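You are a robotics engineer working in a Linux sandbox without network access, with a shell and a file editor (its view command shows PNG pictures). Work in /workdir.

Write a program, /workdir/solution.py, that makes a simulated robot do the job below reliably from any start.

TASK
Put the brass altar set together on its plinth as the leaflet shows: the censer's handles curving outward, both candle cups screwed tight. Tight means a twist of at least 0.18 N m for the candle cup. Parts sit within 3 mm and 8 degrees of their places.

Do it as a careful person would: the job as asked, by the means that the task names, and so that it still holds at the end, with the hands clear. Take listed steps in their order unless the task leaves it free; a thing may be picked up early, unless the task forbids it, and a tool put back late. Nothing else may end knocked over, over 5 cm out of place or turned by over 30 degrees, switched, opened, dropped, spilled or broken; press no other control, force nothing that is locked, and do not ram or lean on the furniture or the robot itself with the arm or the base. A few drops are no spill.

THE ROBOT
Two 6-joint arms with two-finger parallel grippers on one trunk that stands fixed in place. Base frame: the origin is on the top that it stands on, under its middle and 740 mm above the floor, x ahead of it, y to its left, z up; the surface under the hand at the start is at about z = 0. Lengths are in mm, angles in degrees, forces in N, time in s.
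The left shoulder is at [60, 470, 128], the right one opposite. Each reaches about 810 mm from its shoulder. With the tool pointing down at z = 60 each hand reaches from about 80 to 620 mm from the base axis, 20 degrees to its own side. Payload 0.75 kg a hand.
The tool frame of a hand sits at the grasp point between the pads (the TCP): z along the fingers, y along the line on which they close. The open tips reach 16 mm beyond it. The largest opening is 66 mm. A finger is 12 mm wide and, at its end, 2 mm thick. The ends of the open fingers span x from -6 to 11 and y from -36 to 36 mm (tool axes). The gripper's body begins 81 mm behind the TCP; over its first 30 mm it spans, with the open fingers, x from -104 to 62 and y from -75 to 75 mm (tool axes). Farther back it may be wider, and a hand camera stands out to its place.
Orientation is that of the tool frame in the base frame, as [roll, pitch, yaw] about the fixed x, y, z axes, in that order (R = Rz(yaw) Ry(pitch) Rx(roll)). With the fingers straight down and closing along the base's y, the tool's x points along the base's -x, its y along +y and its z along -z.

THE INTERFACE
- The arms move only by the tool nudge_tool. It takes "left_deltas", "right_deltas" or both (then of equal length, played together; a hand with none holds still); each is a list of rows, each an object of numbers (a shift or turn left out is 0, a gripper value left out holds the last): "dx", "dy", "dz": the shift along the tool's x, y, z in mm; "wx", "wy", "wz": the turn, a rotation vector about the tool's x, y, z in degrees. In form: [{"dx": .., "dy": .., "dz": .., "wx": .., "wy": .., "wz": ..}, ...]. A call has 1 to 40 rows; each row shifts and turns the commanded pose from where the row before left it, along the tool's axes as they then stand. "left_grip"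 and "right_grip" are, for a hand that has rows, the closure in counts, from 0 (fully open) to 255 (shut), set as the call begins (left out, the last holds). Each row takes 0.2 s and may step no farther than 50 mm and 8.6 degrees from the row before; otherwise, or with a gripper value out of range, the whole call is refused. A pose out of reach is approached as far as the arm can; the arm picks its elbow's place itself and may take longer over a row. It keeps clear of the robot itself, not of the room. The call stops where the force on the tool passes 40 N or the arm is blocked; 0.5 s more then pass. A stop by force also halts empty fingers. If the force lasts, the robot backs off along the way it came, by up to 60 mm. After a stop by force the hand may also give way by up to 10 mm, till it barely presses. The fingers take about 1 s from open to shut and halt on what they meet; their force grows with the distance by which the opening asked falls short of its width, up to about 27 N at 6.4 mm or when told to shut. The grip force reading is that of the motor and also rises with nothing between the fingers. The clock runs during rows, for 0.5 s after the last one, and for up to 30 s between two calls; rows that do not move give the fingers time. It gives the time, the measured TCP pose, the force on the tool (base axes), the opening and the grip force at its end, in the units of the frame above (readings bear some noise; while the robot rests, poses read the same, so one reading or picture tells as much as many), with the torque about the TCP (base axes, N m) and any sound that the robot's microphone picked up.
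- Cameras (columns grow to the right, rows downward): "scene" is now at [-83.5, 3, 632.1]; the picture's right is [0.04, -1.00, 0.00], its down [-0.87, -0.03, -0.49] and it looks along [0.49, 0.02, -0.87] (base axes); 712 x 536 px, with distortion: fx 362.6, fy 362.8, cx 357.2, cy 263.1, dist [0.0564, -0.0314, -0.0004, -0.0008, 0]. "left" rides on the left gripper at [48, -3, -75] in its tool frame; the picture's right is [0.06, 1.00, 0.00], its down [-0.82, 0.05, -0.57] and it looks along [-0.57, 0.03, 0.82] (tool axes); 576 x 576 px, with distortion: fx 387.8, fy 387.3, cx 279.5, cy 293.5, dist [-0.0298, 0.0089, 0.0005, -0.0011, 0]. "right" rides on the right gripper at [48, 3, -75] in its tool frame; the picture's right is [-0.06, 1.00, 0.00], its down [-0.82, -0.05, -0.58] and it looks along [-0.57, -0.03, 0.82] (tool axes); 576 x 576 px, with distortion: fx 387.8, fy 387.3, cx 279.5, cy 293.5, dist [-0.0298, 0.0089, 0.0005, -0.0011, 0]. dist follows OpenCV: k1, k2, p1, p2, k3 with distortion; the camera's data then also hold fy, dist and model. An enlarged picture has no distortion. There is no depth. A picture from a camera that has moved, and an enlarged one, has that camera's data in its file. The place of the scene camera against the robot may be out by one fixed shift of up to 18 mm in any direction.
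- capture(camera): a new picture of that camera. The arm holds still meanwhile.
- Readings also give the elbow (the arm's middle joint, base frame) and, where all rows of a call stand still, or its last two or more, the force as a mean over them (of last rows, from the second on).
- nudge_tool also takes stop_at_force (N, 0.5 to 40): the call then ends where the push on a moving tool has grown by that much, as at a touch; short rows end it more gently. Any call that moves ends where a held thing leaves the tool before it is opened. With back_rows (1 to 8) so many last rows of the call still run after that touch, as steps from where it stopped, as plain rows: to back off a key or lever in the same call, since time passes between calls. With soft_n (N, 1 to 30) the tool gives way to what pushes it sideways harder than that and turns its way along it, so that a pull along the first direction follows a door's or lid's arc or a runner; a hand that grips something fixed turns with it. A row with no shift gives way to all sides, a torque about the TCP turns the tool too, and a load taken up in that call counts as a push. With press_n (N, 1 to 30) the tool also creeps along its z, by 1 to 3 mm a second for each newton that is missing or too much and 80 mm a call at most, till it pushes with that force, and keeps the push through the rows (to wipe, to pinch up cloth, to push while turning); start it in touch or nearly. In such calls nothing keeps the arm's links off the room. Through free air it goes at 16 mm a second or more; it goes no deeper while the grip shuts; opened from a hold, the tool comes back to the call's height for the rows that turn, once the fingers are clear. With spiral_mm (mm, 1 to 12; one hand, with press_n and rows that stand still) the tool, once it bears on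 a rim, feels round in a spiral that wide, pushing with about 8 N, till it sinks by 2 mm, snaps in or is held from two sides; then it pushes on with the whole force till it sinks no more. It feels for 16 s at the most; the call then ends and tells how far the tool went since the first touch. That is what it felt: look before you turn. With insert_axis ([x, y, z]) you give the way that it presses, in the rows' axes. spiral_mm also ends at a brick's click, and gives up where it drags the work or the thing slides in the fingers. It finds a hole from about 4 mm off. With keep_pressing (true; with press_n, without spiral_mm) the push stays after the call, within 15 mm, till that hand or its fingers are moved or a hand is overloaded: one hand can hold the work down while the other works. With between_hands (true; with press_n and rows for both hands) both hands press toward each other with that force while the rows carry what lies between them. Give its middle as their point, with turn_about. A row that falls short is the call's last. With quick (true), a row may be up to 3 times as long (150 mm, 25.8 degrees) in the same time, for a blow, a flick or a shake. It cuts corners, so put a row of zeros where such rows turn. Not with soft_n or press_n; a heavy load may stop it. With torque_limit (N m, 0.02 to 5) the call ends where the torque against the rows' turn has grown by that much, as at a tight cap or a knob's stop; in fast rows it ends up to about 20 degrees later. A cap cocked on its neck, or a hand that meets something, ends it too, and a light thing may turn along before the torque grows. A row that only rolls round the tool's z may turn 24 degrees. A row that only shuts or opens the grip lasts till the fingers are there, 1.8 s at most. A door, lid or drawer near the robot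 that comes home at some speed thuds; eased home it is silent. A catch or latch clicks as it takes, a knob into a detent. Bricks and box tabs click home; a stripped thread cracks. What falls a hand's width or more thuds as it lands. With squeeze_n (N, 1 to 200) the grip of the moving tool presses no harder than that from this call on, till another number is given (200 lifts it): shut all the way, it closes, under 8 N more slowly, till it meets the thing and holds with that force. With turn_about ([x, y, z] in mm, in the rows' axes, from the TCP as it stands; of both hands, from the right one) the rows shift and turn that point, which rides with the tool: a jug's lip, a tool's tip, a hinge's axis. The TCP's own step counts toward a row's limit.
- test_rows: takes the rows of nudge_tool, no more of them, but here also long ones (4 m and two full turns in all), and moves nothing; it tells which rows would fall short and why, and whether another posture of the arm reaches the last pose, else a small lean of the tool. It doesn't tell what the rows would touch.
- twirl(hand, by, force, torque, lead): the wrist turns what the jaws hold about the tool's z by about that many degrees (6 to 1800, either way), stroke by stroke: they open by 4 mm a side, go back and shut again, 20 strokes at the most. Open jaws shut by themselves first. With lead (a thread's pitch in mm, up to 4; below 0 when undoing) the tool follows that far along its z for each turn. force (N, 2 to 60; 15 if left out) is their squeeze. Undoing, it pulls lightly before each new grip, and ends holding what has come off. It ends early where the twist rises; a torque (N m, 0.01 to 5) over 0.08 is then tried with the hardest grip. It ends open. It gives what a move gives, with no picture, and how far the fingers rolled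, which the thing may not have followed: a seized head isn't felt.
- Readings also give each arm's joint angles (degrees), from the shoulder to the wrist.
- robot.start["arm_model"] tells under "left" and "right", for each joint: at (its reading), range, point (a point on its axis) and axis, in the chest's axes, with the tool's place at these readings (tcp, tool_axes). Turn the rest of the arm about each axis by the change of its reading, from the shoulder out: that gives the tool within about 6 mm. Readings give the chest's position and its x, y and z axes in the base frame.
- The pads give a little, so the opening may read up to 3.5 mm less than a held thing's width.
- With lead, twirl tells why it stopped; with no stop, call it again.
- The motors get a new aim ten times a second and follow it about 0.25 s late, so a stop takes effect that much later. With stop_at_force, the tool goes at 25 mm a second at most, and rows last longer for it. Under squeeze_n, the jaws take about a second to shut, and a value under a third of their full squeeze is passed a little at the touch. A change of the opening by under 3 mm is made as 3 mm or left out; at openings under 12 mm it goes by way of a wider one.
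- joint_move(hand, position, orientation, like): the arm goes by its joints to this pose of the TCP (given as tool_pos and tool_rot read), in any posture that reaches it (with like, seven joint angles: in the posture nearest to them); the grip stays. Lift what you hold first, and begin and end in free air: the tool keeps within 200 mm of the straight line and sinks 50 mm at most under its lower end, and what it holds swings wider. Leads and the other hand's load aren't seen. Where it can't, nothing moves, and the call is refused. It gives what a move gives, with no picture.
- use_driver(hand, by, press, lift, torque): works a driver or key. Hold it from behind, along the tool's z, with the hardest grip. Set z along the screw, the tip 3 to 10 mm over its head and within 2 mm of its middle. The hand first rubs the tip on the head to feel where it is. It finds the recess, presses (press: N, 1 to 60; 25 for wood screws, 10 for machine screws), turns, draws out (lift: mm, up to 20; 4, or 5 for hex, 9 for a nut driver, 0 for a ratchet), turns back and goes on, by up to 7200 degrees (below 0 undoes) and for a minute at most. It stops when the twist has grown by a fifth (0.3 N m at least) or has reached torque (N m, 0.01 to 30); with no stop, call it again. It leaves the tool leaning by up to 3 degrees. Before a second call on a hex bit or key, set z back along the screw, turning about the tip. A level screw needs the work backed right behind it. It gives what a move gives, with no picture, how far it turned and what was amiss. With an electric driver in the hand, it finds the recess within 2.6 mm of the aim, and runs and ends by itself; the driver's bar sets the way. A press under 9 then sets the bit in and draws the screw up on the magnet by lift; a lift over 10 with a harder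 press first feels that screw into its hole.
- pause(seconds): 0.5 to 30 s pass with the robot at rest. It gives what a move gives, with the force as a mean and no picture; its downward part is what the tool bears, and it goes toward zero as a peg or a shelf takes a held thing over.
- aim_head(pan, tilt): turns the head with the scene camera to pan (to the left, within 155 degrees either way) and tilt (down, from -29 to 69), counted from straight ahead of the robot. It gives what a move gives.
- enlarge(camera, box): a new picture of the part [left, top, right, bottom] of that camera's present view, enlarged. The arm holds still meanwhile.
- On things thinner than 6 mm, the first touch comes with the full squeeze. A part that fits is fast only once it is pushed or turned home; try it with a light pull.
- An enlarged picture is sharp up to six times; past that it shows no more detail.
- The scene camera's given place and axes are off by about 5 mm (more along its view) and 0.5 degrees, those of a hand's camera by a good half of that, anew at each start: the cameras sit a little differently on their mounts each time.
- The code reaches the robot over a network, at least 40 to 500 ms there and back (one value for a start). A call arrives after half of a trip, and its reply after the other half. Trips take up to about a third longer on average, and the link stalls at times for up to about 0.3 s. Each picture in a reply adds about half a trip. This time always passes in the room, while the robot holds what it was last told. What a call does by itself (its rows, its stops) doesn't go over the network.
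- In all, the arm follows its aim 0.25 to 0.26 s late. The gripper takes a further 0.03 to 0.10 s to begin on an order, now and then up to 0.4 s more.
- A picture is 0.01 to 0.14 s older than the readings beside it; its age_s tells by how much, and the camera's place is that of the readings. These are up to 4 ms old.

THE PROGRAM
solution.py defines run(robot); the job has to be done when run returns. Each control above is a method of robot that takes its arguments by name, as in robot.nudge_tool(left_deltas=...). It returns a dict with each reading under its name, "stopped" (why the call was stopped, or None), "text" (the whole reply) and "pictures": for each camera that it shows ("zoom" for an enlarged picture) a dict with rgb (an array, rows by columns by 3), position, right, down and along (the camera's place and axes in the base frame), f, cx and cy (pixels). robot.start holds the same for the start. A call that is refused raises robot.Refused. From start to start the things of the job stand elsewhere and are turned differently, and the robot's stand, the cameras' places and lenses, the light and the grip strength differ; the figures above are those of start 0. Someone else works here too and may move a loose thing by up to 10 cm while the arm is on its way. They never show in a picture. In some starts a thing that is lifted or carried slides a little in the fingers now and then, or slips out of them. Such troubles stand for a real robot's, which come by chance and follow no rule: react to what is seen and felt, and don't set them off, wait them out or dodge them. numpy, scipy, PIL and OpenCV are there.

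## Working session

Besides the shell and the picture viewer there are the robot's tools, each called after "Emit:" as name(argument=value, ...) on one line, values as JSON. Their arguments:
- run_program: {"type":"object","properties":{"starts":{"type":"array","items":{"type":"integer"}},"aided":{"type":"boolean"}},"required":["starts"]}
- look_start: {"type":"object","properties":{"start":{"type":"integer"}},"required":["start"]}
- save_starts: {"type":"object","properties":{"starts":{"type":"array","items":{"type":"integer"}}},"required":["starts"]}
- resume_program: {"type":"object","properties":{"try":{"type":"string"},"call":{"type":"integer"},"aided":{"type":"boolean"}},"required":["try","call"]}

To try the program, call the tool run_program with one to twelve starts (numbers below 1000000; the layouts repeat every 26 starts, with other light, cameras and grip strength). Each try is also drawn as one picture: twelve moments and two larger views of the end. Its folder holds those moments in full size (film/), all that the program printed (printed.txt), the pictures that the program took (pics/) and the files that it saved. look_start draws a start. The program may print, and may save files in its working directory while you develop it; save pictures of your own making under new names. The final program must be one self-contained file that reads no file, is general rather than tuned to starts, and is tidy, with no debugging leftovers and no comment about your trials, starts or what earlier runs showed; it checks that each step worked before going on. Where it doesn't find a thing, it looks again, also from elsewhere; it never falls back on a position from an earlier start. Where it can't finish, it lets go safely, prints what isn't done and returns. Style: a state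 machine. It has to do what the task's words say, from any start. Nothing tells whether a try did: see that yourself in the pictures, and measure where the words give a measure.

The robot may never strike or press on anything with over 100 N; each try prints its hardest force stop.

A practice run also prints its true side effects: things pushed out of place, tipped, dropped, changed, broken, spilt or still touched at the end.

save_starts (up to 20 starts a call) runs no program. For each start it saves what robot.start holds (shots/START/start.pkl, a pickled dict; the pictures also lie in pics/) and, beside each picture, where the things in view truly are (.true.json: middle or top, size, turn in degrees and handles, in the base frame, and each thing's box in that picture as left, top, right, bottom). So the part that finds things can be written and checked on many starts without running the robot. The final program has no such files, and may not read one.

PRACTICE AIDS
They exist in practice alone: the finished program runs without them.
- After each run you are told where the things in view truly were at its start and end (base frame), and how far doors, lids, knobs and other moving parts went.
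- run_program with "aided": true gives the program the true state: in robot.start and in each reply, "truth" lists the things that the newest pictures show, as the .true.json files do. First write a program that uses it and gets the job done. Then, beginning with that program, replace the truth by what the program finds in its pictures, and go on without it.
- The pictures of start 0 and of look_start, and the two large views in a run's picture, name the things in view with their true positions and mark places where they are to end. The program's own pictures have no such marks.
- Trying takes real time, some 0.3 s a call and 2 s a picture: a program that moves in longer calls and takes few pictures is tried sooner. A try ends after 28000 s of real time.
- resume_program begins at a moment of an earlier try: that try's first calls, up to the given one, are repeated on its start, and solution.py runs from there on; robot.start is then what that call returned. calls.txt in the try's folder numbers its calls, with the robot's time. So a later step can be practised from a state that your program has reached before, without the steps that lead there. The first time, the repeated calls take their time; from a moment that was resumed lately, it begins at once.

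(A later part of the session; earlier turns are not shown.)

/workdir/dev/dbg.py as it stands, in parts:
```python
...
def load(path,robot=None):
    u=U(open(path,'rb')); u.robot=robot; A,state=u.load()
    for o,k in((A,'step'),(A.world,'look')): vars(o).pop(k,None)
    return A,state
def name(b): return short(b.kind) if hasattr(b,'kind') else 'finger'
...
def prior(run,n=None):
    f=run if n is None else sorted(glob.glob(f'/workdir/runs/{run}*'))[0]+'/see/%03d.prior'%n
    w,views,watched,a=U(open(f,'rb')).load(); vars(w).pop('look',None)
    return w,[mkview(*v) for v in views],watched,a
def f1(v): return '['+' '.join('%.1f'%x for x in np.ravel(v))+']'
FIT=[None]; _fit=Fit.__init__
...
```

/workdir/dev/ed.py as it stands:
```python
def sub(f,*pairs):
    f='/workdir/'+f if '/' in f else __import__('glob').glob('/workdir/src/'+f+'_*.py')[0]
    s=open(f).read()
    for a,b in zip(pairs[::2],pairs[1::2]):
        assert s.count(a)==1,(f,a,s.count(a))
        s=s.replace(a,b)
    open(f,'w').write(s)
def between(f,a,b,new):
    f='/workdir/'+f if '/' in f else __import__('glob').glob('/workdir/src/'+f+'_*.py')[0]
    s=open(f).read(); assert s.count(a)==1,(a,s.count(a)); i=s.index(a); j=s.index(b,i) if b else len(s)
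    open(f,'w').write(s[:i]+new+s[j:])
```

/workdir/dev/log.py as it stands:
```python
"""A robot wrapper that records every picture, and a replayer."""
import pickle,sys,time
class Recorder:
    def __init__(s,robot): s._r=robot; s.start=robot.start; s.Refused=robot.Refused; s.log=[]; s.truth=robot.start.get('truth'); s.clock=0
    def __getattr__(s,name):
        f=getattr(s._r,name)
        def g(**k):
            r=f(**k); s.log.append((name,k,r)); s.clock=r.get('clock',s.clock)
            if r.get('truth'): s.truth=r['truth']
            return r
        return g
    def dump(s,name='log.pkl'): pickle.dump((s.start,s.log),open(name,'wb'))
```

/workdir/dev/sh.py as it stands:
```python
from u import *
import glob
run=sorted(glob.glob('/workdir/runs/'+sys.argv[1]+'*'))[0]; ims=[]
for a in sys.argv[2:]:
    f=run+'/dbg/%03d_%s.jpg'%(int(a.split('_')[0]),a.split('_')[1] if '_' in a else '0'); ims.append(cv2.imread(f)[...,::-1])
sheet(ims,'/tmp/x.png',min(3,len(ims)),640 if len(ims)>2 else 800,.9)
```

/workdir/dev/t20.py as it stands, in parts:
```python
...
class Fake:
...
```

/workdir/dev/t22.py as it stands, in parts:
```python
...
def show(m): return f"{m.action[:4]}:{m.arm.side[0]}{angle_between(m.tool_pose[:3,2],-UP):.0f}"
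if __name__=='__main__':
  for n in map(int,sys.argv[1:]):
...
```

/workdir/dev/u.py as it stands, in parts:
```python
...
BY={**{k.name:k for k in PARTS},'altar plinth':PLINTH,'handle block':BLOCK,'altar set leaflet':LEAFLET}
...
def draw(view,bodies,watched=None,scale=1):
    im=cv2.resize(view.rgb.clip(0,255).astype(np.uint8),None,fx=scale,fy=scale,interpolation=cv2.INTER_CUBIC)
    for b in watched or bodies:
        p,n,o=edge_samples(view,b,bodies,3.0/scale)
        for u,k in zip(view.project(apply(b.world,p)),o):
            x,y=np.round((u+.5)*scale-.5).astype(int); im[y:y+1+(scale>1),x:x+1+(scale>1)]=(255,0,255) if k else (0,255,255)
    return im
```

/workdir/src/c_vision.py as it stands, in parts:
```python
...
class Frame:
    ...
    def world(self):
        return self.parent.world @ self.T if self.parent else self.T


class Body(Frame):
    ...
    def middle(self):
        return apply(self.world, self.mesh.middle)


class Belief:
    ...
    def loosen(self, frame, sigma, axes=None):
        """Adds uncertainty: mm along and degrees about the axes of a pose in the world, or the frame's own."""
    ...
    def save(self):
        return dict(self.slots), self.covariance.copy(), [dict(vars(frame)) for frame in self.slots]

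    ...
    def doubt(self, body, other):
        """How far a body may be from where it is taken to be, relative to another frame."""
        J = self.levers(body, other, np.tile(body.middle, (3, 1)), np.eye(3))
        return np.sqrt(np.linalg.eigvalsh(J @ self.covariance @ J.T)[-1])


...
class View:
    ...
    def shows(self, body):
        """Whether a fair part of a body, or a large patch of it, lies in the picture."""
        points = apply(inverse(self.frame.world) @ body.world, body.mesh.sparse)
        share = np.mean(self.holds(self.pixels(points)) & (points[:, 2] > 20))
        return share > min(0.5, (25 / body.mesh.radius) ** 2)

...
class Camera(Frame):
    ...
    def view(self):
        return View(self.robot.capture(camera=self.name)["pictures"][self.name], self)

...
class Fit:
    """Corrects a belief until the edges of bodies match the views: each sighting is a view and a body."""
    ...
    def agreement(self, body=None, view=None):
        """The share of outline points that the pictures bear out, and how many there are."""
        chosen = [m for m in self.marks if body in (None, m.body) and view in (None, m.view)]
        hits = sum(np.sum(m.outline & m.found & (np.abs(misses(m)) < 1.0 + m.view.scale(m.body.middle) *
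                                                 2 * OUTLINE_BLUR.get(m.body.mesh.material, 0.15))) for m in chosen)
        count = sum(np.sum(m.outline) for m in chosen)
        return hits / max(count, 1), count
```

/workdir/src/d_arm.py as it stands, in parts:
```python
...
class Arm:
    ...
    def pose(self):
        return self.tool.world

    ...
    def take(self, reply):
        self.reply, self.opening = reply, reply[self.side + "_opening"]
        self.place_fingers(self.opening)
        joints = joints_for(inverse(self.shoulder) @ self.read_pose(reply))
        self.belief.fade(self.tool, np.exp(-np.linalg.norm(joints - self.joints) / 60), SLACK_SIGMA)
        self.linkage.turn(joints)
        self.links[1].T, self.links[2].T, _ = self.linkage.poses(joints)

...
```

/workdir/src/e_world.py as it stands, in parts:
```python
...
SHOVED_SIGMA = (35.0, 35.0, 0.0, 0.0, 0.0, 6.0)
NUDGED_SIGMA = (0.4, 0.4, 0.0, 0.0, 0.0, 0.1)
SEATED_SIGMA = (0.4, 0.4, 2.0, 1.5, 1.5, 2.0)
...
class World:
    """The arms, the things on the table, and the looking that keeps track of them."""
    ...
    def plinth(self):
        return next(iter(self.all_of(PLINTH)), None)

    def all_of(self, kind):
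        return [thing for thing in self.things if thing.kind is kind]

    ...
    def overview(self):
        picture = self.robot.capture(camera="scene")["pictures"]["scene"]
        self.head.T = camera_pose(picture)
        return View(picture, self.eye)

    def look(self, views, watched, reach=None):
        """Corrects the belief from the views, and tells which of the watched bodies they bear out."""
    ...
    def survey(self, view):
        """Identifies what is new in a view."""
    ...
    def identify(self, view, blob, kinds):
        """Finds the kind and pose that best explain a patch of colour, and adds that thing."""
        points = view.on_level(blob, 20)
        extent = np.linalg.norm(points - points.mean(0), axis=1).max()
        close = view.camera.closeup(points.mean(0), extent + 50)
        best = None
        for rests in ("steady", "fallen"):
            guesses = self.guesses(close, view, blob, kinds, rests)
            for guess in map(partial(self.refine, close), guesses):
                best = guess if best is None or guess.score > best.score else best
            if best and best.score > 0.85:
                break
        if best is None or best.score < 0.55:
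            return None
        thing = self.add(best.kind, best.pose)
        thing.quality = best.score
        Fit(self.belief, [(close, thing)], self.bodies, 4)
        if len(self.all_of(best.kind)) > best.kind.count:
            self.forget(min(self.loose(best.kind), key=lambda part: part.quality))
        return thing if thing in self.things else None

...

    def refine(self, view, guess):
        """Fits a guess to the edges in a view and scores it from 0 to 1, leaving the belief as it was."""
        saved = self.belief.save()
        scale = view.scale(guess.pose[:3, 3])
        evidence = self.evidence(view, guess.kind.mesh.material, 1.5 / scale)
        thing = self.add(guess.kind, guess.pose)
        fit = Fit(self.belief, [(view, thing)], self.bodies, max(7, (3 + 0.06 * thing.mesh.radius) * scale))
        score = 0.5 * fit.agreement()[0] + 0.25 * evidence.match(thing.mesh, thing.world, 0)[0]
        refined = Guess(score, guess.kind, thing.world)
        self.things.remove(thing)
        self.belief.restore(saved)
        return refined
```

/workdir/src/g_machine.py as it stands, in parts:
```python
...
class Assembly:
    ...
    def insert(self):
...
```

View /tmp/x.png

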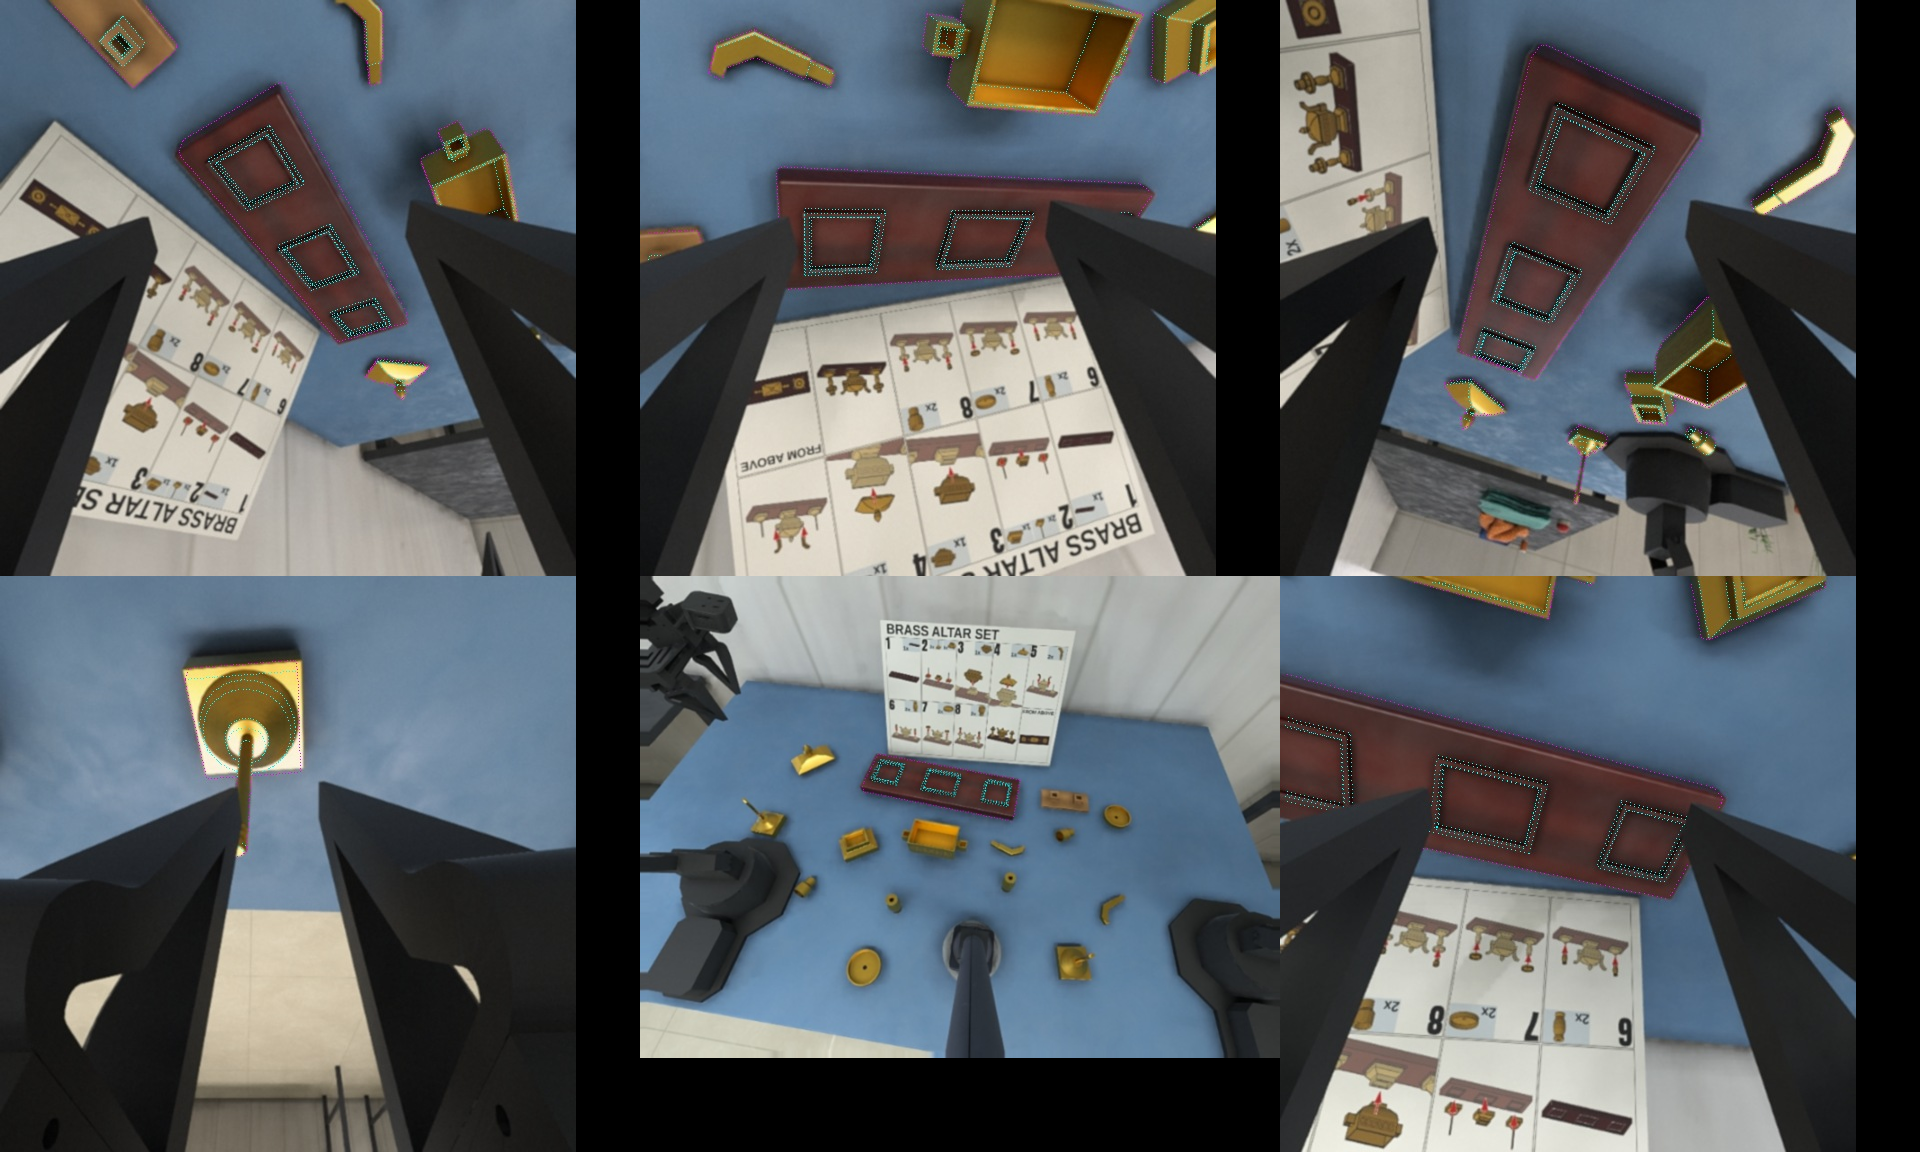

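```bash
cd /workdir && cat > dev/t45.py <<'E'
from dbg import *
import io,contextlib
w,views,watched,a=prior('019_start44',12); v=views[0]; part=watched[0]
def crop(): return cv2.resize(draw(v,w.bodies,[part])[60:300,150:350],None,fx=3,fy=3,interpolation=cv2.INTER_CUBIC)
ims=[cv2.resize((255*(v.rgb.clip(0,255)/255)**.55).astype(np.uint8)[60:300,150:350],None,fx=3,fy=3,interpolation=cv2.INTER_CUBIC),crop()]
print(f1(part.middle),w.belief.doubt(part,w.arms[1].camera))
w.look(views,watched); print(f1(part.middle)); ims.append(crop())
cv2.imwrite('/tmp/x.png',np.hstack(ims)[...,::-1])
E
python dev/t45.py; python - <<'E'
import json,glob
for t in json.load(open(glob.glob('/workdir/shots/18/pics/*scene.true.json')[0])).get('things',[]) if 0 else []: pass
d=json.load(open(glob.glob('/workdir/shots/18/pics/*scene*.true.json')[0])); d=d if isinstance(d,list) else list(d.values())[0]
for t in d: print(str(t)[:150])
E
```

```text
[21.2 -179.3 54.5] 4.154286403608244
[11.0 -177.8 54.5]Traceback (most recent call last):
  File "<stdin>", line 4, in <module>
TypeError: 'float' object is not iterable
```

View /tmp/x.png

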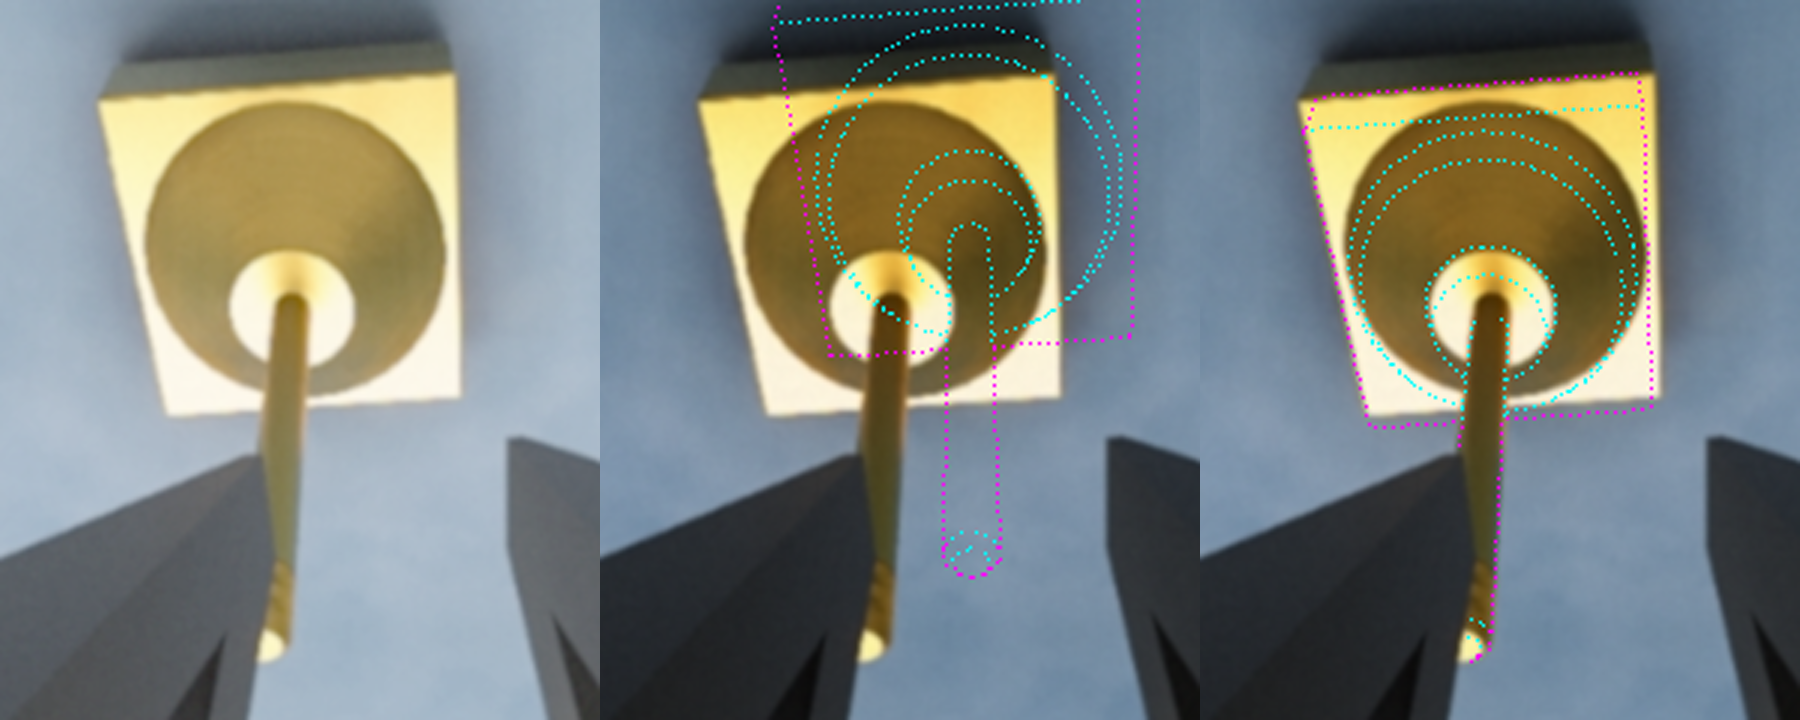

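```bash
cd /workdir && for r in 018_start0 018_start1 018_start3 018_start5 019_start28 019_start30 019_start37 019_start42 019_start44 019_start46; do echo -n "$r: "; grep '^   look' runs/$r/trace.txt | sed -n '5,11p' | awk '{p="--"; for(i=4;i<=NF;i++) if($i ~ /^plinth:/) p=substr($i,8); printf "%s/%s ", $3, p}'; echo -n " | big: ";  grep '^   look' runs/$r/trace.txt | sed -n '12,$p' | awk '{s=substr($3,2)+0; if(s>5) printf "%s:%s:%s ", $2, s, $4}' | cut -c1-260; echo; done
```

```text
018_start0: s3.0/-- s7.2/50 s6.7/94 s4.3/81 s3.6/92 s4.5/95 s2.2/98  | big: 48:6.3:handle:66/92/100 55:5.1:handle:76/96/85 57:6.4:handle:100/93/100 58:7:handle:90/95/88 61:5.8:stem:83/100/79 72:9.3:dish:82/98/84 73:6.4:dish:86/98/43 76:6.5:dish:92/96/80 85:6.2:cup:40/87/75 86:10.3:cup:97/100/89 88:5.1:cup:96/94/73 99:5.5:cup:75/65/96 

018_start1: s2.7/-- s3.2/-- s8.0/90 s5.5/70 s3.8/100 s4.3/97 s3.3/97  | big: 14:5.3:foot:95/95/82 27:9.1:stand:70/96/84 28:6.7:stand:93/97/66 76:6.7:dish:55/95 78:5.4:dish:75/84/97 101:7.8:cup:85 114:5.3:plinth:66/67/72 

018_start3: s3.7/-- s2.7/-- s8.3/99 s4.5/58 s4.0/76 s3.9/98 s3.5/98  | big: 14:5.6:foot:98/94/84 15:7.1:foot:100/93/82 46:7.3:handle:-/100/69 55:5.3:handle:81/96/83 57:5.8:handle:80/95/- 58:7.1:handle:100/98/- 61:5.8:stem:94/100/75 63:6.6:stem:87/77/100 64:5.2:stem:95/82/100 73:7.4:dish:79/95/88 77:5.8:dish:58/95 79:5.1:dish:90/96/90 

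018_start5: s2.3/100 s3.7/97 s2.2/100 s2.2/95 s1.9/98 s3.1/100 s1.1/100  | big: 53:7.9:handle:100/95/100 54:7.8:handle:92/95/90 61:5.1:handle:95/62/100 63:5.5:handle:93/70/- 64:5.3:handle:100/81/- 67:5.6:stem:83/100/83 69:5.3:stem:100/89/- 78:5.6:dish:84/100/72 90:5.2:cup:86/84/97 109:7.4:cup:100/100/84 111:5.8:cup:81/50/19 112:7.2:cup:10

019_start28: s1.6/-- s3.7/-- s7.6/100 s5.2/61 s3.7/88 s4.1/92 s2.7/98  | big: 53:7.3:handle:-/62/63 54:6.2:handle:66/85/100 58:5.3:handle:58/91/93 63:6.4:handle:40/71 65:7.2:handle:83/88/70 78:5.3:stem:91/-/87 82:6.7:dish:79/95/84 84:6:dish:80/94/82 97:5.1:cup:100/93/95 99:6.4:cup:92/93/88 100:5.3:cup:100/92/98 104:20.2:cup:100/90/98 10

019_start30: s7.4/66 s4.7/79 s4.9/96 s3.6/52 s3.5/76 s3.2/79 s3.1/100  | big: 26:5.3:stand:95/86/76 45:7:handle:68/56 63:5.2:handle:94/93/100 74:6.2:stem:97/90/100 79:6.8:dish:83/98/84 90:6.9:cup:84 91:5.1:cup:100/-/95 112:5.1:cup:-/-/98 118:5.6:cup:96/64/97 122:5.6:cup:92/80/100 133:10.4:lid:98/75/86 

019_start37: s4.0/100 s2.6/96 s1.5/100 s2.7/93 s2.4/100 s2.4/86 s1.0/98  | big: 20:6.9:foot:88/94/90 23:6.7:foot:66/78/93 26:5.5:stand:89/83/48 47:5.1:handle:66/91/95 49:16.3:handle:40/88/100 50:14.7:handle:50/97/88 53:6:handle:59/90/78 63:6.9:handle:100/59/71 75:5.5:stem:86/97/98 77:7.6:stem:84/25/100 81:5.8:dish:83/100/60 82:5.1:dish:84

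019_start42: s3.5/-- s6.2/87 s6.2/97 s6.1/-- s4.5/72 s4.4/84 s3.7/100  | big: 28:5.4:stand:91/97/88 47:5.7:handle:69/77 51:13.2:handle:68/100/100 52:12.1:handle:65/87/100 82:5.8:handle:96/67/38 84:5.4:handle:79/87/100 85:5.7:handle:82/95/98 88:5.2:stem:75/96/98 95:6.7:stem:78/100/80 101:9.7:dish:89/96/85 102:5.7:dish:88/93/91 106:5.2:di

019_start44: s3.8/-- s5.8/53 s5.4/97 s1.7/-- s5.6/96 s7.4/74 s4.2/88  | big: 12:7.4:foot:63/79 15:6.5:foot:94/96/81 18:8.1:foot:92/97/92 19:5.1:foot:100/99 21:5.6:foot:97/95/93 28:5.7:stand:69/95/94 49:6.2:handle:69/73/0 51:5.7:handle:90/75/- 52:6.4:handle:81/89/- 76:6:handle:63/98/95 78:12.5:handle:86/65/87 79:11.6:handle:81/93/86 82:

019_start46: s3.5/100 s2.6/100 s1.9/100 s2.8/87 s1.6/100 s3.1/94 s1.3/100  | big: 49:6.4:handle:80/94/92 50:6.1:handle:73/98/93 62:6.8:handle:100/97/100 63:6.9:handle:100/97/87 66:6.2:stem:81/100/87 67:5.4:stem:82/100/98 68:5.9:stem:85/75/100 69:5.1:stem:95/86/100 78:5.3:dish:88/95/98 80:6.1:dish:91/95/83 97:5.1:cup:96/100/95 100:6.5:cup:96
```

```bash
cd /workdir && cat > dev/t46.py <<'E'
from dbg import *
import c_vision as C
ims=[]
for run in sys.argv[1:]:
    w,views,watched,a=prior(run,5); v=views[0]
    row=[draw(v,w.bodies,[b for b in watched if v.shows(b)])]
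    al=Fit.align
    def align(s,*a):
        r=al(s,*a); row.append(draw(v,w.bodies,[b for b in watched if v.shows(b)])); print(run,'reach',round(r)); return r
    Fit.align=align
    f=Fit(w.belief,[(v,b) for b in watched if v.shows(b)],w.bodies); Fit.align=al
    row.append(draw(v,w.bodies,[b for b in watched if v.shows(b)])); print(round(f.surprise,1),[(name(b),round(float(f.agreement(b)[0]),2)) for b in watched if v.shows(b)])
    ims.append(np.hstack(row))
cv2.imwrite('/tmp/x.png',np.vstack(ims)[...,::-1])
E
python dev/t46.py 018_start1 019_start28
```

```text
018_start1 reach 18
6.2 [('plinth', 0.28), ('block', 1.0), ('bowl', 0.86), ('lid', 0.77), ('foot', 0.0), ('foot', 1.0), ('handle', 0.8), ('stem', 0.93), ('cup', 0.0), ('handle', 0.57)]
019_start28 reach 24
5.3 [('plinth', 0.21), ('block', 1.0), ('bowl', 0.94), ('stand', 1.0), ('foot', 0.0), ('foot', 0.89), ('stem', 0.0), ('stem', 0.97), ('handle', 0.56), ('handle', 0.71), ('cup', 0.91)]
```

View /tmp/x.png

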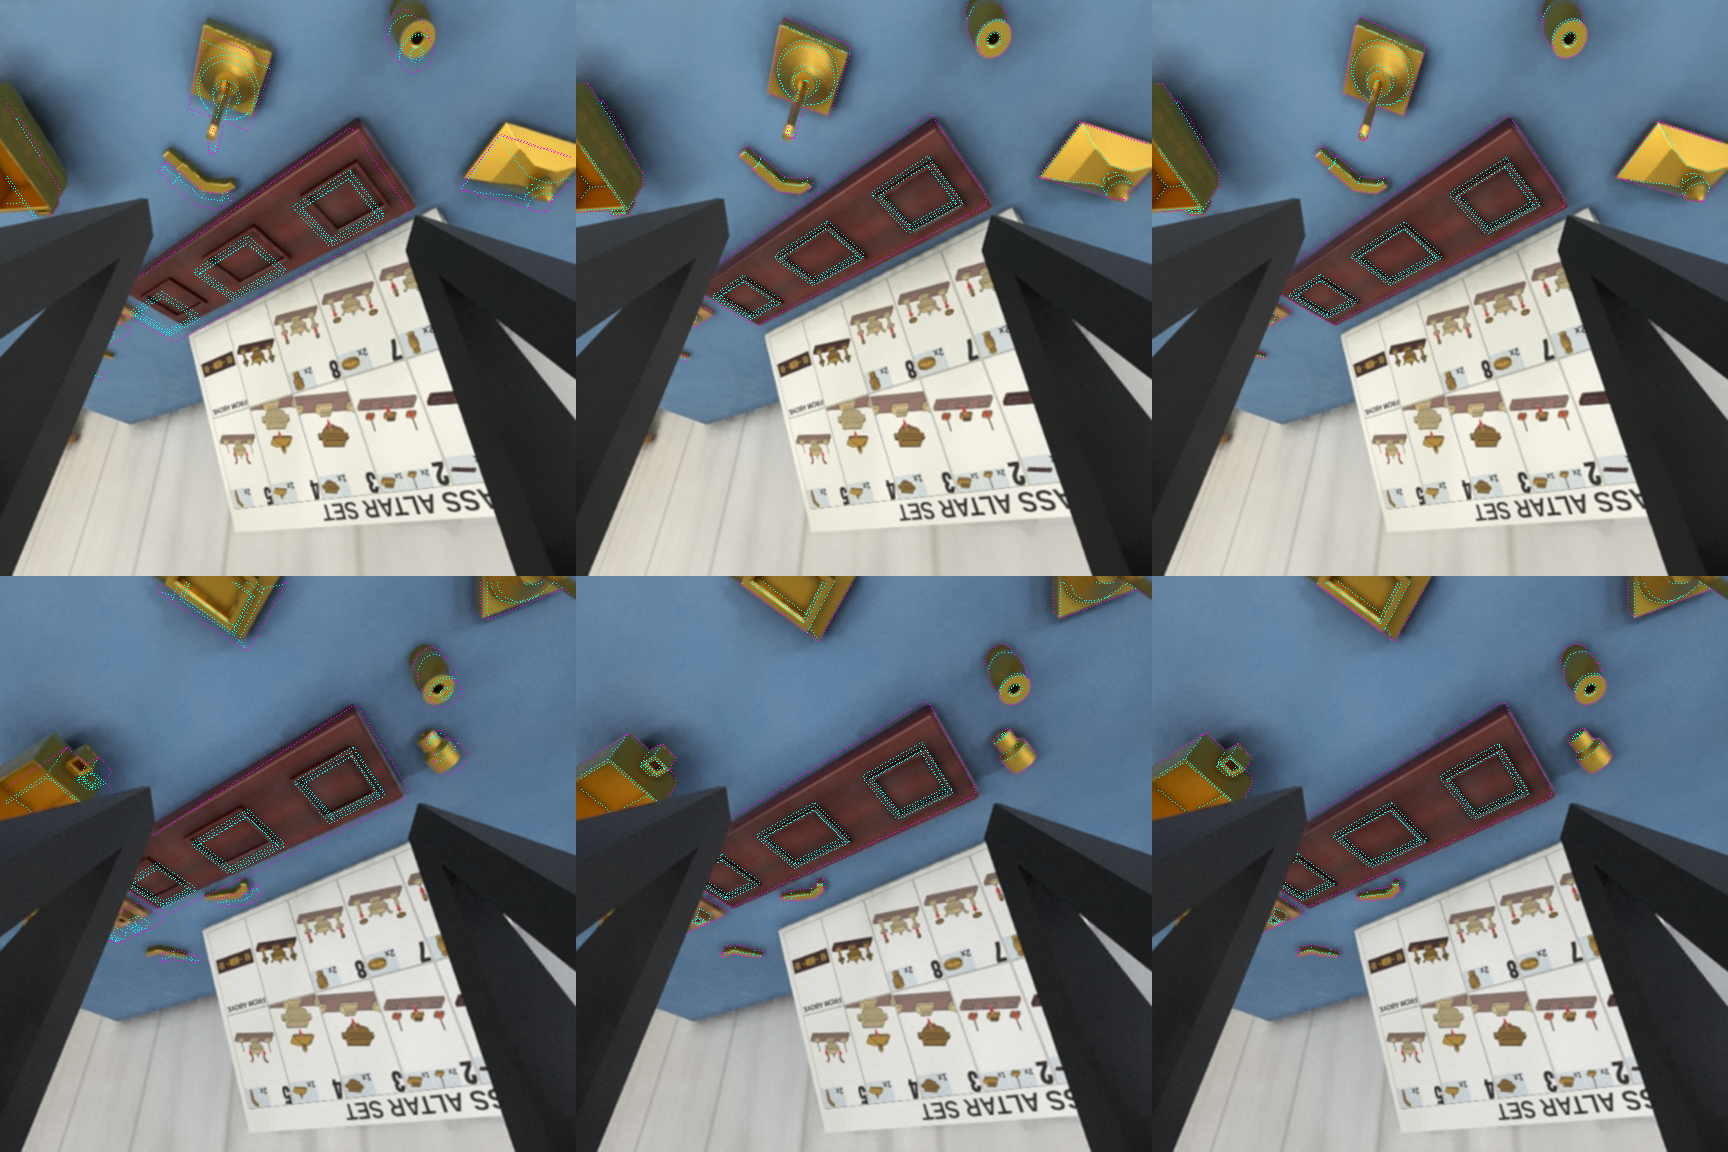

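```bash
cd /workdir && cat > dev/t47.py <<'E'
from dbg import *
import io,contextlib
ims=[]
for run in sys.argv[1:]:
    w,views,watched,a=prior(run,5); P0={i:b.middle.copy() for i,b in enumerate(w.things)}; y0=w.plinth.world.copy()
    for b in watched: w.belief.loosen(b,(3,3,0,0,0,2 if b is not w.plinth else .5),pose(p=b.middle))
    ok=w.look(views,watched); f=FIT[0]
    print(run,'s%.1f'%f.surprise,' '.join('%s%d%s'%(name(b)[:4],100*f.agreement(b)[0],f1((b.middle-P0[i])[:2])) for i,b in enumerate(w.things) if b in ok and f.agreement(b)[1]>25))
E
python dev/t47.py 018_start0 018_start1 018_start3 018_start5 019_start28 019_start30 019_start37 019_start42 019_start44 019_start46; python dev/sh.py 018_start1 11_0; python - <<'E'
import cv2
im=cv2.imread('/workdir/runs/018_start1/dbg/011_0.jpg'); cv2.imwrite('/tmp/x.png',cv2.resize(im[140:280,200:480],None,fx=5,fy=5,interpolation=cv2.INTER_CUBIC))
E
```

```text
018_start0 s3.4 plin94[1.3 1.1] bloc96[-1.7 -1.4] bowl92[-2.8 -0.9] lid98[-5.0 0.1] foot83[-5.5 0.3] stem100[-3.0 -0.9] cup79[-3.9 -0.2] hand66[-2.9 0.6]
018_start1 s2.7 plin97[3.5 -2.1] bowl87[-1.5 -2.7] lid86[-1.7 -1.1] foot100[-2.3 -2.3] stem96[-2.3 -1.5] hand58[-1.6 -1.8]
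018_start3 s2.4 plin97[2.7 0.8] bloc88[-1.5 -0.7] bowl88[-1.4 -0.4] stan84[-1.9 -0.9] lid91[-3.4 -1.4]
018_start5 s1.6 plin100[-0.6 1.0] bowl86[0.2 -2.5] stan80[-0.5 -1.3] foot85[-0.9 -0.1] hand80[-0.8 -0.9]
019_start28 s2.2 plin100[4.2 0.2] stan100[-0.6 0.2] foot92[-0.9 0.4] stem93[-0.6 0.5] cup89[-1.1 0.5]
019_start30 s2.2 plin100[3.7 -1.4] bowl100[-0.3 -0.0] stan100[-0.4 -0.4] stem96[-1.0 -0.6]
019_start37 s4.3 plin100[-0.1 -0.2] bloc78[-0.4 0.4] bowl57[6.0 -1.8] foot83[0.6 -1.5] foot92[-1.2 -0.5] cup94[0.7 -1.3] hand75[-0.8 -0.6]
019_start42 s4.4 plin100[2.6 1.0] bloc100[-0.2 -0.5] bowl77[-0.6 0.9] stan80[-2.9 0.7] lid82[-5.4 2.0] foot85[0.3 4.7]
019_start44 s3.4 plin97[0.3 0.0] stan100[-4.5 -3.1] lid90[-6.1 -4.4]
019_start46 s2.4 plin100[-0.3 1.7] stan80[-1.5 -0.9] lid86[1.5 3.1] cup90[-0.8 0.0]
```

View /tmp/x.png

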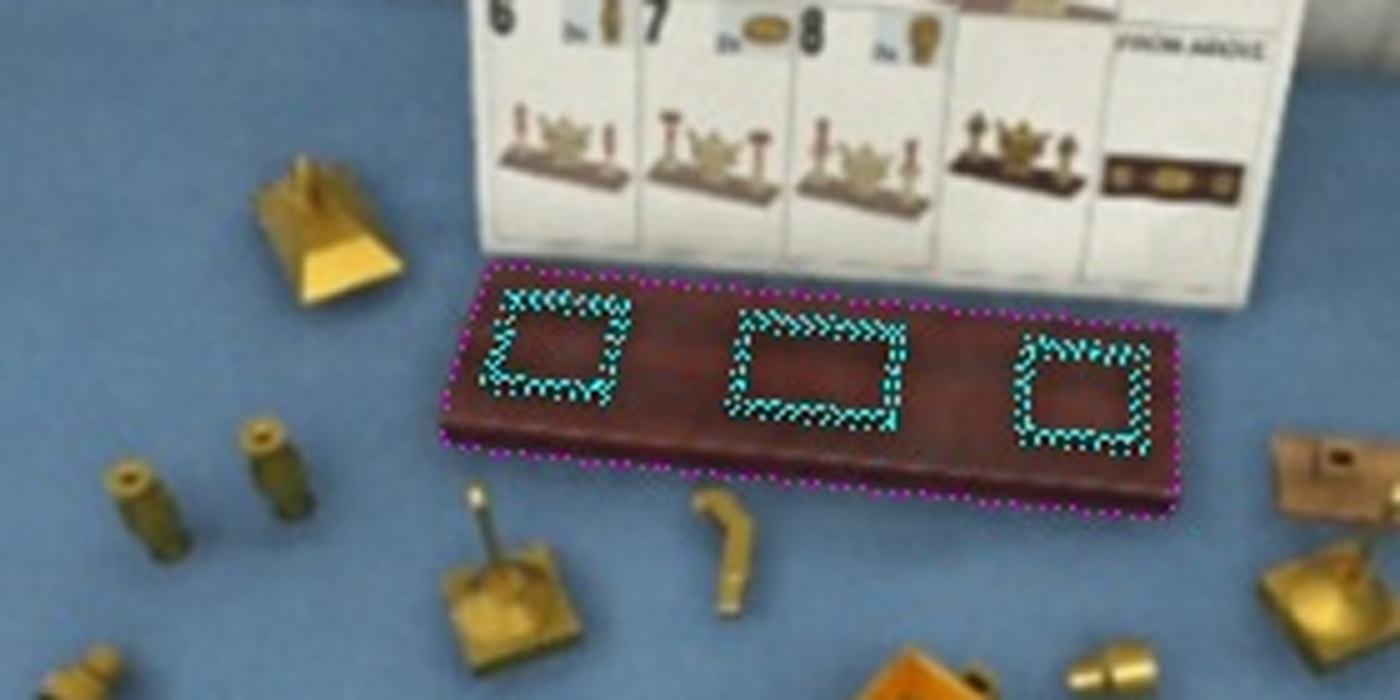

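```bash
cd /workdir && cat > dev/t48.py <<'E'
# replay the calibration of a run with the present code (first survey is not replayed): surprises, final errors
from dbg import *
import io,contextlib
def replay(run,last=13,pre=None):
    w=prior(run,5)[0]; out=[]
    if pre: pre(w)
    index={tuple(b.middle.round(2)):b for b in w.things}; first=list(prior(run,5)[0].things); mine=list(w.things)
    for n in range(5,last+1):
        w2,views,watched,a=prior(run,n)
        for arm,arm2 in zip(w.arms,w2.arms): arm.take(arm2.reply)
        w.head.T=w2.head.T
        cams={id(w2.eye):w.eye,**{id(b.camera):c.camera for c,b in zip(w.arms,w2.arms)}}
        for v in views: v.frame=v.camera=cams[id(v.frame)]
        ws=[min(w.all_of(b.kind),key=lambda c:np.linalg.norm(c.middle-b.middle)) for b in watched]
        if n>=12: w.belief.loosen(ws[0],G.UNWATCHED_SIGMA,pose(p=ws[0].middle))
        if n==11: w.belief.loosen(w.plinth,NUDGED_SIGMA)
        ok=w.look(views,ws,*a); f=FIT[0]
        out.append('s%.1f/%s'%(f.surprise,'%d'%(100*f.agreement(ws[0])[0]) if ws[0] in ok else '--'))
    print(run,' '.join(out),*[f1(a.linkage.errors[[11,12]]) for a in w.arms])
    return w
if __name__=='__main__':
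    def pre(w):
        for b in w.things:
            if b.kind is not LEAFLET: w.belief.loosen(b,(5,5,0,0,0,.5) if b is w.plinth else (1,1,0,0,0,1.5),pose(p=b.middle))
    for run in sys.argv[1:]: replay(run,12,pre)
E
(python dev/t48.py 018_start0 018_start1 018_start3 018_start5 019_start28 > /tmp/a.txt &  python dev/t48.py 019_start30 019_start37 019_start42 019_start44 019_start46 > /tmp/b.txt; wait); cat /tmp/a.txt /tmp/b.txt; ls dev; sed -n 1,40p dev/t22.py
```

```text
018_start0 s3.5/93 s2.7/98 s2.7/100 s3.1/99 s3.2/100 s2.6/100 s1.2/98 s2.1/91 [1.5 1.6] [0.6 -0.3]
018_start1 s2.7/97 s4.8/95 s2.9/100 s3.7/91 s2.1/100 s4.2/97 s1.7/97 s0.9/90 [1.3 -1.1] [0.6 0.5]
018_start3 s2.9/96 s2.3/100 s1.6/98 s3.0/98 s2.9/100 s3.5/100 s1.5/100 s1.9/87 [1.5 2.1] [1.6 0.6]
018_start5 s1.8/100 s3.8/100 s1.9/100 s3.3/86 s2.2/100 s3.2/100 s0.8/100 s1.6/86 [2.7 -1.8] [0.9 0.4]
019_start28 s2.0/100 s3.6/95 s1.7/100 s2.7/93 s1.4/100 s3.2/96 s1.1/100 s0.9/96 [2.8 1.3] [0.4 0.8]
019_start30 s2.2/100 s4.1/99 s1.5/100 s3.3/85 s2.9/100 s3.6/95 s1.5/100 s1.2/76 [0.0 0.2] [0.5 0.3]
019_start37 s6.9/100 s2.3/100 s1.1/100 s3.0/93 s2.2/100 s2.8/86 s1.4/97 s1.4/85 [-0.1 2.3] [1.4 0.5]
019_start42 s4.2/100 s3.9/100 s2.1/100 s2.1/97 s2.8/100 s3.4/98 s2.0/94 s1.7/80 [0.9 1.5] [0.6 1.8]
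019_start44 s4.7/97 s4.8/94 s6.7/100 s4.6/61 s3.9/93 s5.2/93 s2.0/86 s5.3/72 [2.1 -2.0] [4.3 -8.2]
019_start46 s3.0/100 s2.6/100 s2.1/100 s3.7/91 s1.2/100 s2.7/94 s1.4/100 s1.1/99 [0.8 1.2] [0.7 0.3]
__pycache__
arm1.py
ba.py
ba1.pkl
ba2.pkl
ba2.py
ba3.pkl
dbg.py
e1.py
e2.py
ed.py
fing.pkl
hello.py
kin0.py
leads.pkl
leaflets.pkl
lint.py
log.py
rl.py
sh.py
shapes0.py
stub.py
t1.py
t10.py
t11.py
t12.py
t13.py
t14.py
t15.py
t2.py
t20.py
t21.py
t22.py
t23.py
t24.py
t25.py
t26.py
t27.py
t28.py
t29.py
t3.py
t30.py
t31.py
t32.py
t33.py
t34.py
t35.py
t36.py
t37.py
t38.py
t39.py
t4.py
t40.py
t41.py
t42.py
t43.py
t44.py
t45.py
t46.py
t47.py
t48.py
t5.py
t6.py
t7.py
t8.py
t9.py
u.py
from t20 import *
from f_planner import *
LEAF=pickle.load(open('/workdir/dev/leaflets.pkl','rb')); PERCH={}
def true_world(n):
    s,truth=shot(n); r=Fake.__new__(Fake); r.start=s; w=World(r)
    for a in w.arms:
        a.linkage.turn(a.solve(home_of(a))); a.links[1].T,a.links[2].T,_=a.linkage.poses(a.joints)
    for o in truth:
        T=truth_pose(o)
        if 'leaf' in o['name']: continue
        if 'handle' in o['name'] and 'cens' in o['name'] and n in PERCH and o['centre'][2]>7: T=PERCH[n]
        w.things.append(Thing(BY[o['name']],T))
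    L=[o for o in truth if 'leaf' in o['name']]
    w.things.append(Thing(LEAFLET,shift(L[0]['centre'][0]+15,L[0]['centre'][1]+5)@spin('z',L[0]['yaw']+180) if L else shift(-5)@LEAF[n]))
    return w
def show(m): return f"{m.action[:4]}:{m.arm.side[0]}{angle_between(m.tool_pose[:3,2],-UP):.0f}"
if __name__=='__main__':
  for n in map(int,sys.argv[1:]):
    w=true_world(n); out=[]
    for _ in range(4):
        t=time.time(); M=rescue(w)
        if not M: break
        out.append(f"RESCUE {M[0].subject.kind.name[-4:]} {time.time()-t:.0f}s "+' '.join(map(show,M))); M[0].subject.T=M[-1].part_pose
    while len(w.seated)<13:
        kind=[p.kind for nm,p in PLACES.items() if nm not in w.seated][0]
        places=[nm for nm,p in PLACES.items() if nm not in w.seated and p.kind is kind]
        t=time.time(); R=Route(w,w.loose(kind),places)
        if R.cost>(3 if kind is not HANDLE else 0): out.append(f"{kind.name[-4:]} {R.cost:.1f} {time.time()-t:.0f}s "+' '.join(map(show,R.moves)))
        part,name=(R.moves[0].subject,R.moves[-1].subject) if R.moves else (w.loose(kind)[0],places[0])
        w.attach(part,w.bearer(name),w.seat(name),[.3]*6); w.seated[name]=part
    print(n,' | '.join(out))
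```

```bash
cd /workdir && cat dev/t20.py | head -70; ls shots | tr '\n' ' '
```

```text
from u import *
from e_world import *
class Fake:
    Refused=Exception
        s.start,s.log=pickle.load(open(path+'/log.pkl','rb')); s.n=0
    def capture(s,camera): return [r for n,k,r in s.log if n=='capture' and k['camera']==camera][0]
    def enlarge(s,camera,box):
        s.n+=1
        return min([(np.abs(np.array(k['box'])-box).sum(),i,r) for i,(n,k,r) in enumerate(s.log) if n=='enlarge'])[2]
def report(w,truth):
    E=[]
    for o in truth:
        k=BY[o['name']]; c=w.all_of(k)
        if not c: print('MISSING',o['name']); continue
        t=min(c,key=lambda t:np.linalg.norm(t.middle-o['centre'])); T=truth_pose(o)
        ang=min(gap(T@C,t.world)[1] for C in k.copies) if not k.round else angle_between(T[:3,2],t.world[:3,2])
        print(f"{k.name[:16]:16s} q {t.quality:.2f} err {t.middle-o['centre']} ang {ang:.1f}")
if __name__=='__main__':
  ims=[]
  for p in sys.argv[1:]:
    r=Fake(p); w=World(r)
    for a in w.arms: a.take([x for n,k,x in r.log if n=='aim_head'][-1])
    t=time.time(); v=w.overview(); w.survey(v); print(time.time()-t,r.n,len(w.things))
    report(w,pickle.load(open(p+'/truth.pkl','rb')))
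    ims.append(draw(v,w.bodies,scale=2))
  sheet([i[:800,200:1300] for i in ims],'/tmp/x.png',2,900,.73)
0 1 10 11 12 13 14 15 16 17 18 19 2 20 21 22 23 24 25 3 4 5 6 7 8 9 
```

```bash
cd /workdir && ls -d runs/*/truth.pkl | tr '\n' ' '; cat > dev/t49.py <<'E'
from t20 import *
for p in sys.argv[1:]:
    r=Fake(p); w=World(r)
    for a in w.arms: a.take([x for n,k,x in r.log if n=='aim_head'][-1])
    v=w.overview(); w.survey(v); truth=[o for o in pickle.load(open(p+'/truth.pkl','rb')) if w.all_of(BY[o['name']]) and 'leaf' not in o['name']]
    T=[min(w.all_of(BY[o['name']]),key=lambda t:np.linalg.norm(t.middle-o['centre'])) for o in truth]
    A=np.array([t.middle[:2] for t in T]); B=np.array([o['centre'][:2] for o in truth],float); ok=np.linalg.norm(A-B,axis=1)<40
    M=np.c_[A,np.ones(len(A))]; use=ok&np.array([t.kind is not PLINTH for t in T]); E=A-B; E=E-M@np.linalg.lstsq(M[use],E[use],rcond=None)[0]
    print(p[5:],len(T),' '.join('%s[%.0f %.0f]'%(t.kind.name.split()[-1][:4],*e) for t,e in zip(T,E) if t.kind is PLINTH or np.abs(e).max()>1.8),flush=True)
E
L=$(ls -d runs/*/truth.pkl | sed 's,/truth.pkl,,' | head -12); (python dev/t49.py $(echo $L | cut -d' ' -f1-6) > /tmp/a.txt &  python dev/t49.py $(echo $L | cut -d' ' -f7-12) > /tmp/b.txt; wait); cat /tmp/a.txt /tmp/b.txt
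```

```text
runs/009_start11/truth.pkl runs/009_start4/truth.pkl 009_start11 15 plin[-0 -1] hand[7 -3]
009_start4 15 plin[-6 -1] hand[4 -1]
```

```bash
cd /workdir && cat > /tmp/e.py <<'E'
import sys; sys.path.insert(0,'/workdir/dev')
from ed import *
sub('e','''        thing = self.add(best.kind, best.pose)
        thing.quality = best.score
        Fit(self.belief, [(close, thing)], self.bodies, 4)
''','''        thing, _ = self.add_fitted(close, best)
        thing.quality = best.score
        self.belief.loosen(thing, MISFIT_SIGMA, pose(p=thing.middle))
''','''    def refine(self, view, guess):
        """Fits a guess to the edges in a view and scores it from 0 to 1, leaving the belief as it was."""
        saved = self.belief.save()
        scale = view.scale(guess.pose[:3, 3])
        evidence = self.evidence(view, guess.kind.mesh.material, 1.5 / scale)
        thing = self.add(guess.kind, guess.pose)
        fit = Fit(self.belief, [(view, thing)], self.bodies, max(7, (3 + 0.06 * thing.mesh.radius) * scale))
''','''    def add_fitted(self, view, guess):
        thing = self.add(guess.kind, guess.pose)
        reach = max(7, (3 + 0.06 * thing.mesh.radius) * view.scale(thing.middle))
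        return thing, Fit(self.belief, [(view, thing)], self.bodies, reach)

    def refine(self, view, guess):
        """Fits a guess to the edges in a view and scores it from 0 to 1, leaving the belief as it was."""
        saved = self.belief.save()
        evidence = self.evidence(view, guess.kind.mesh.material, 1.5 / view.scale(guess.pose[:3, 3]))
        thing, fit = self.add_fitted(view, guess)
''','''NUDGED_SIGMA =''','''MISFIT_SIGMA = (1.5, 1.5, 0.0, 0.0, 0.0, 1.0)
NUDGED_SIGMA =''')
E
python /tmp/e.py; python dev/t49.py runs/009_start11 runs/009_start4
```

```text
009_start11 15 plin[-0 0] hand[7 -3] stem[-2 1] bloc[-2 1]
009_start4 15 plin[-0 1] hand[3 -1]
```

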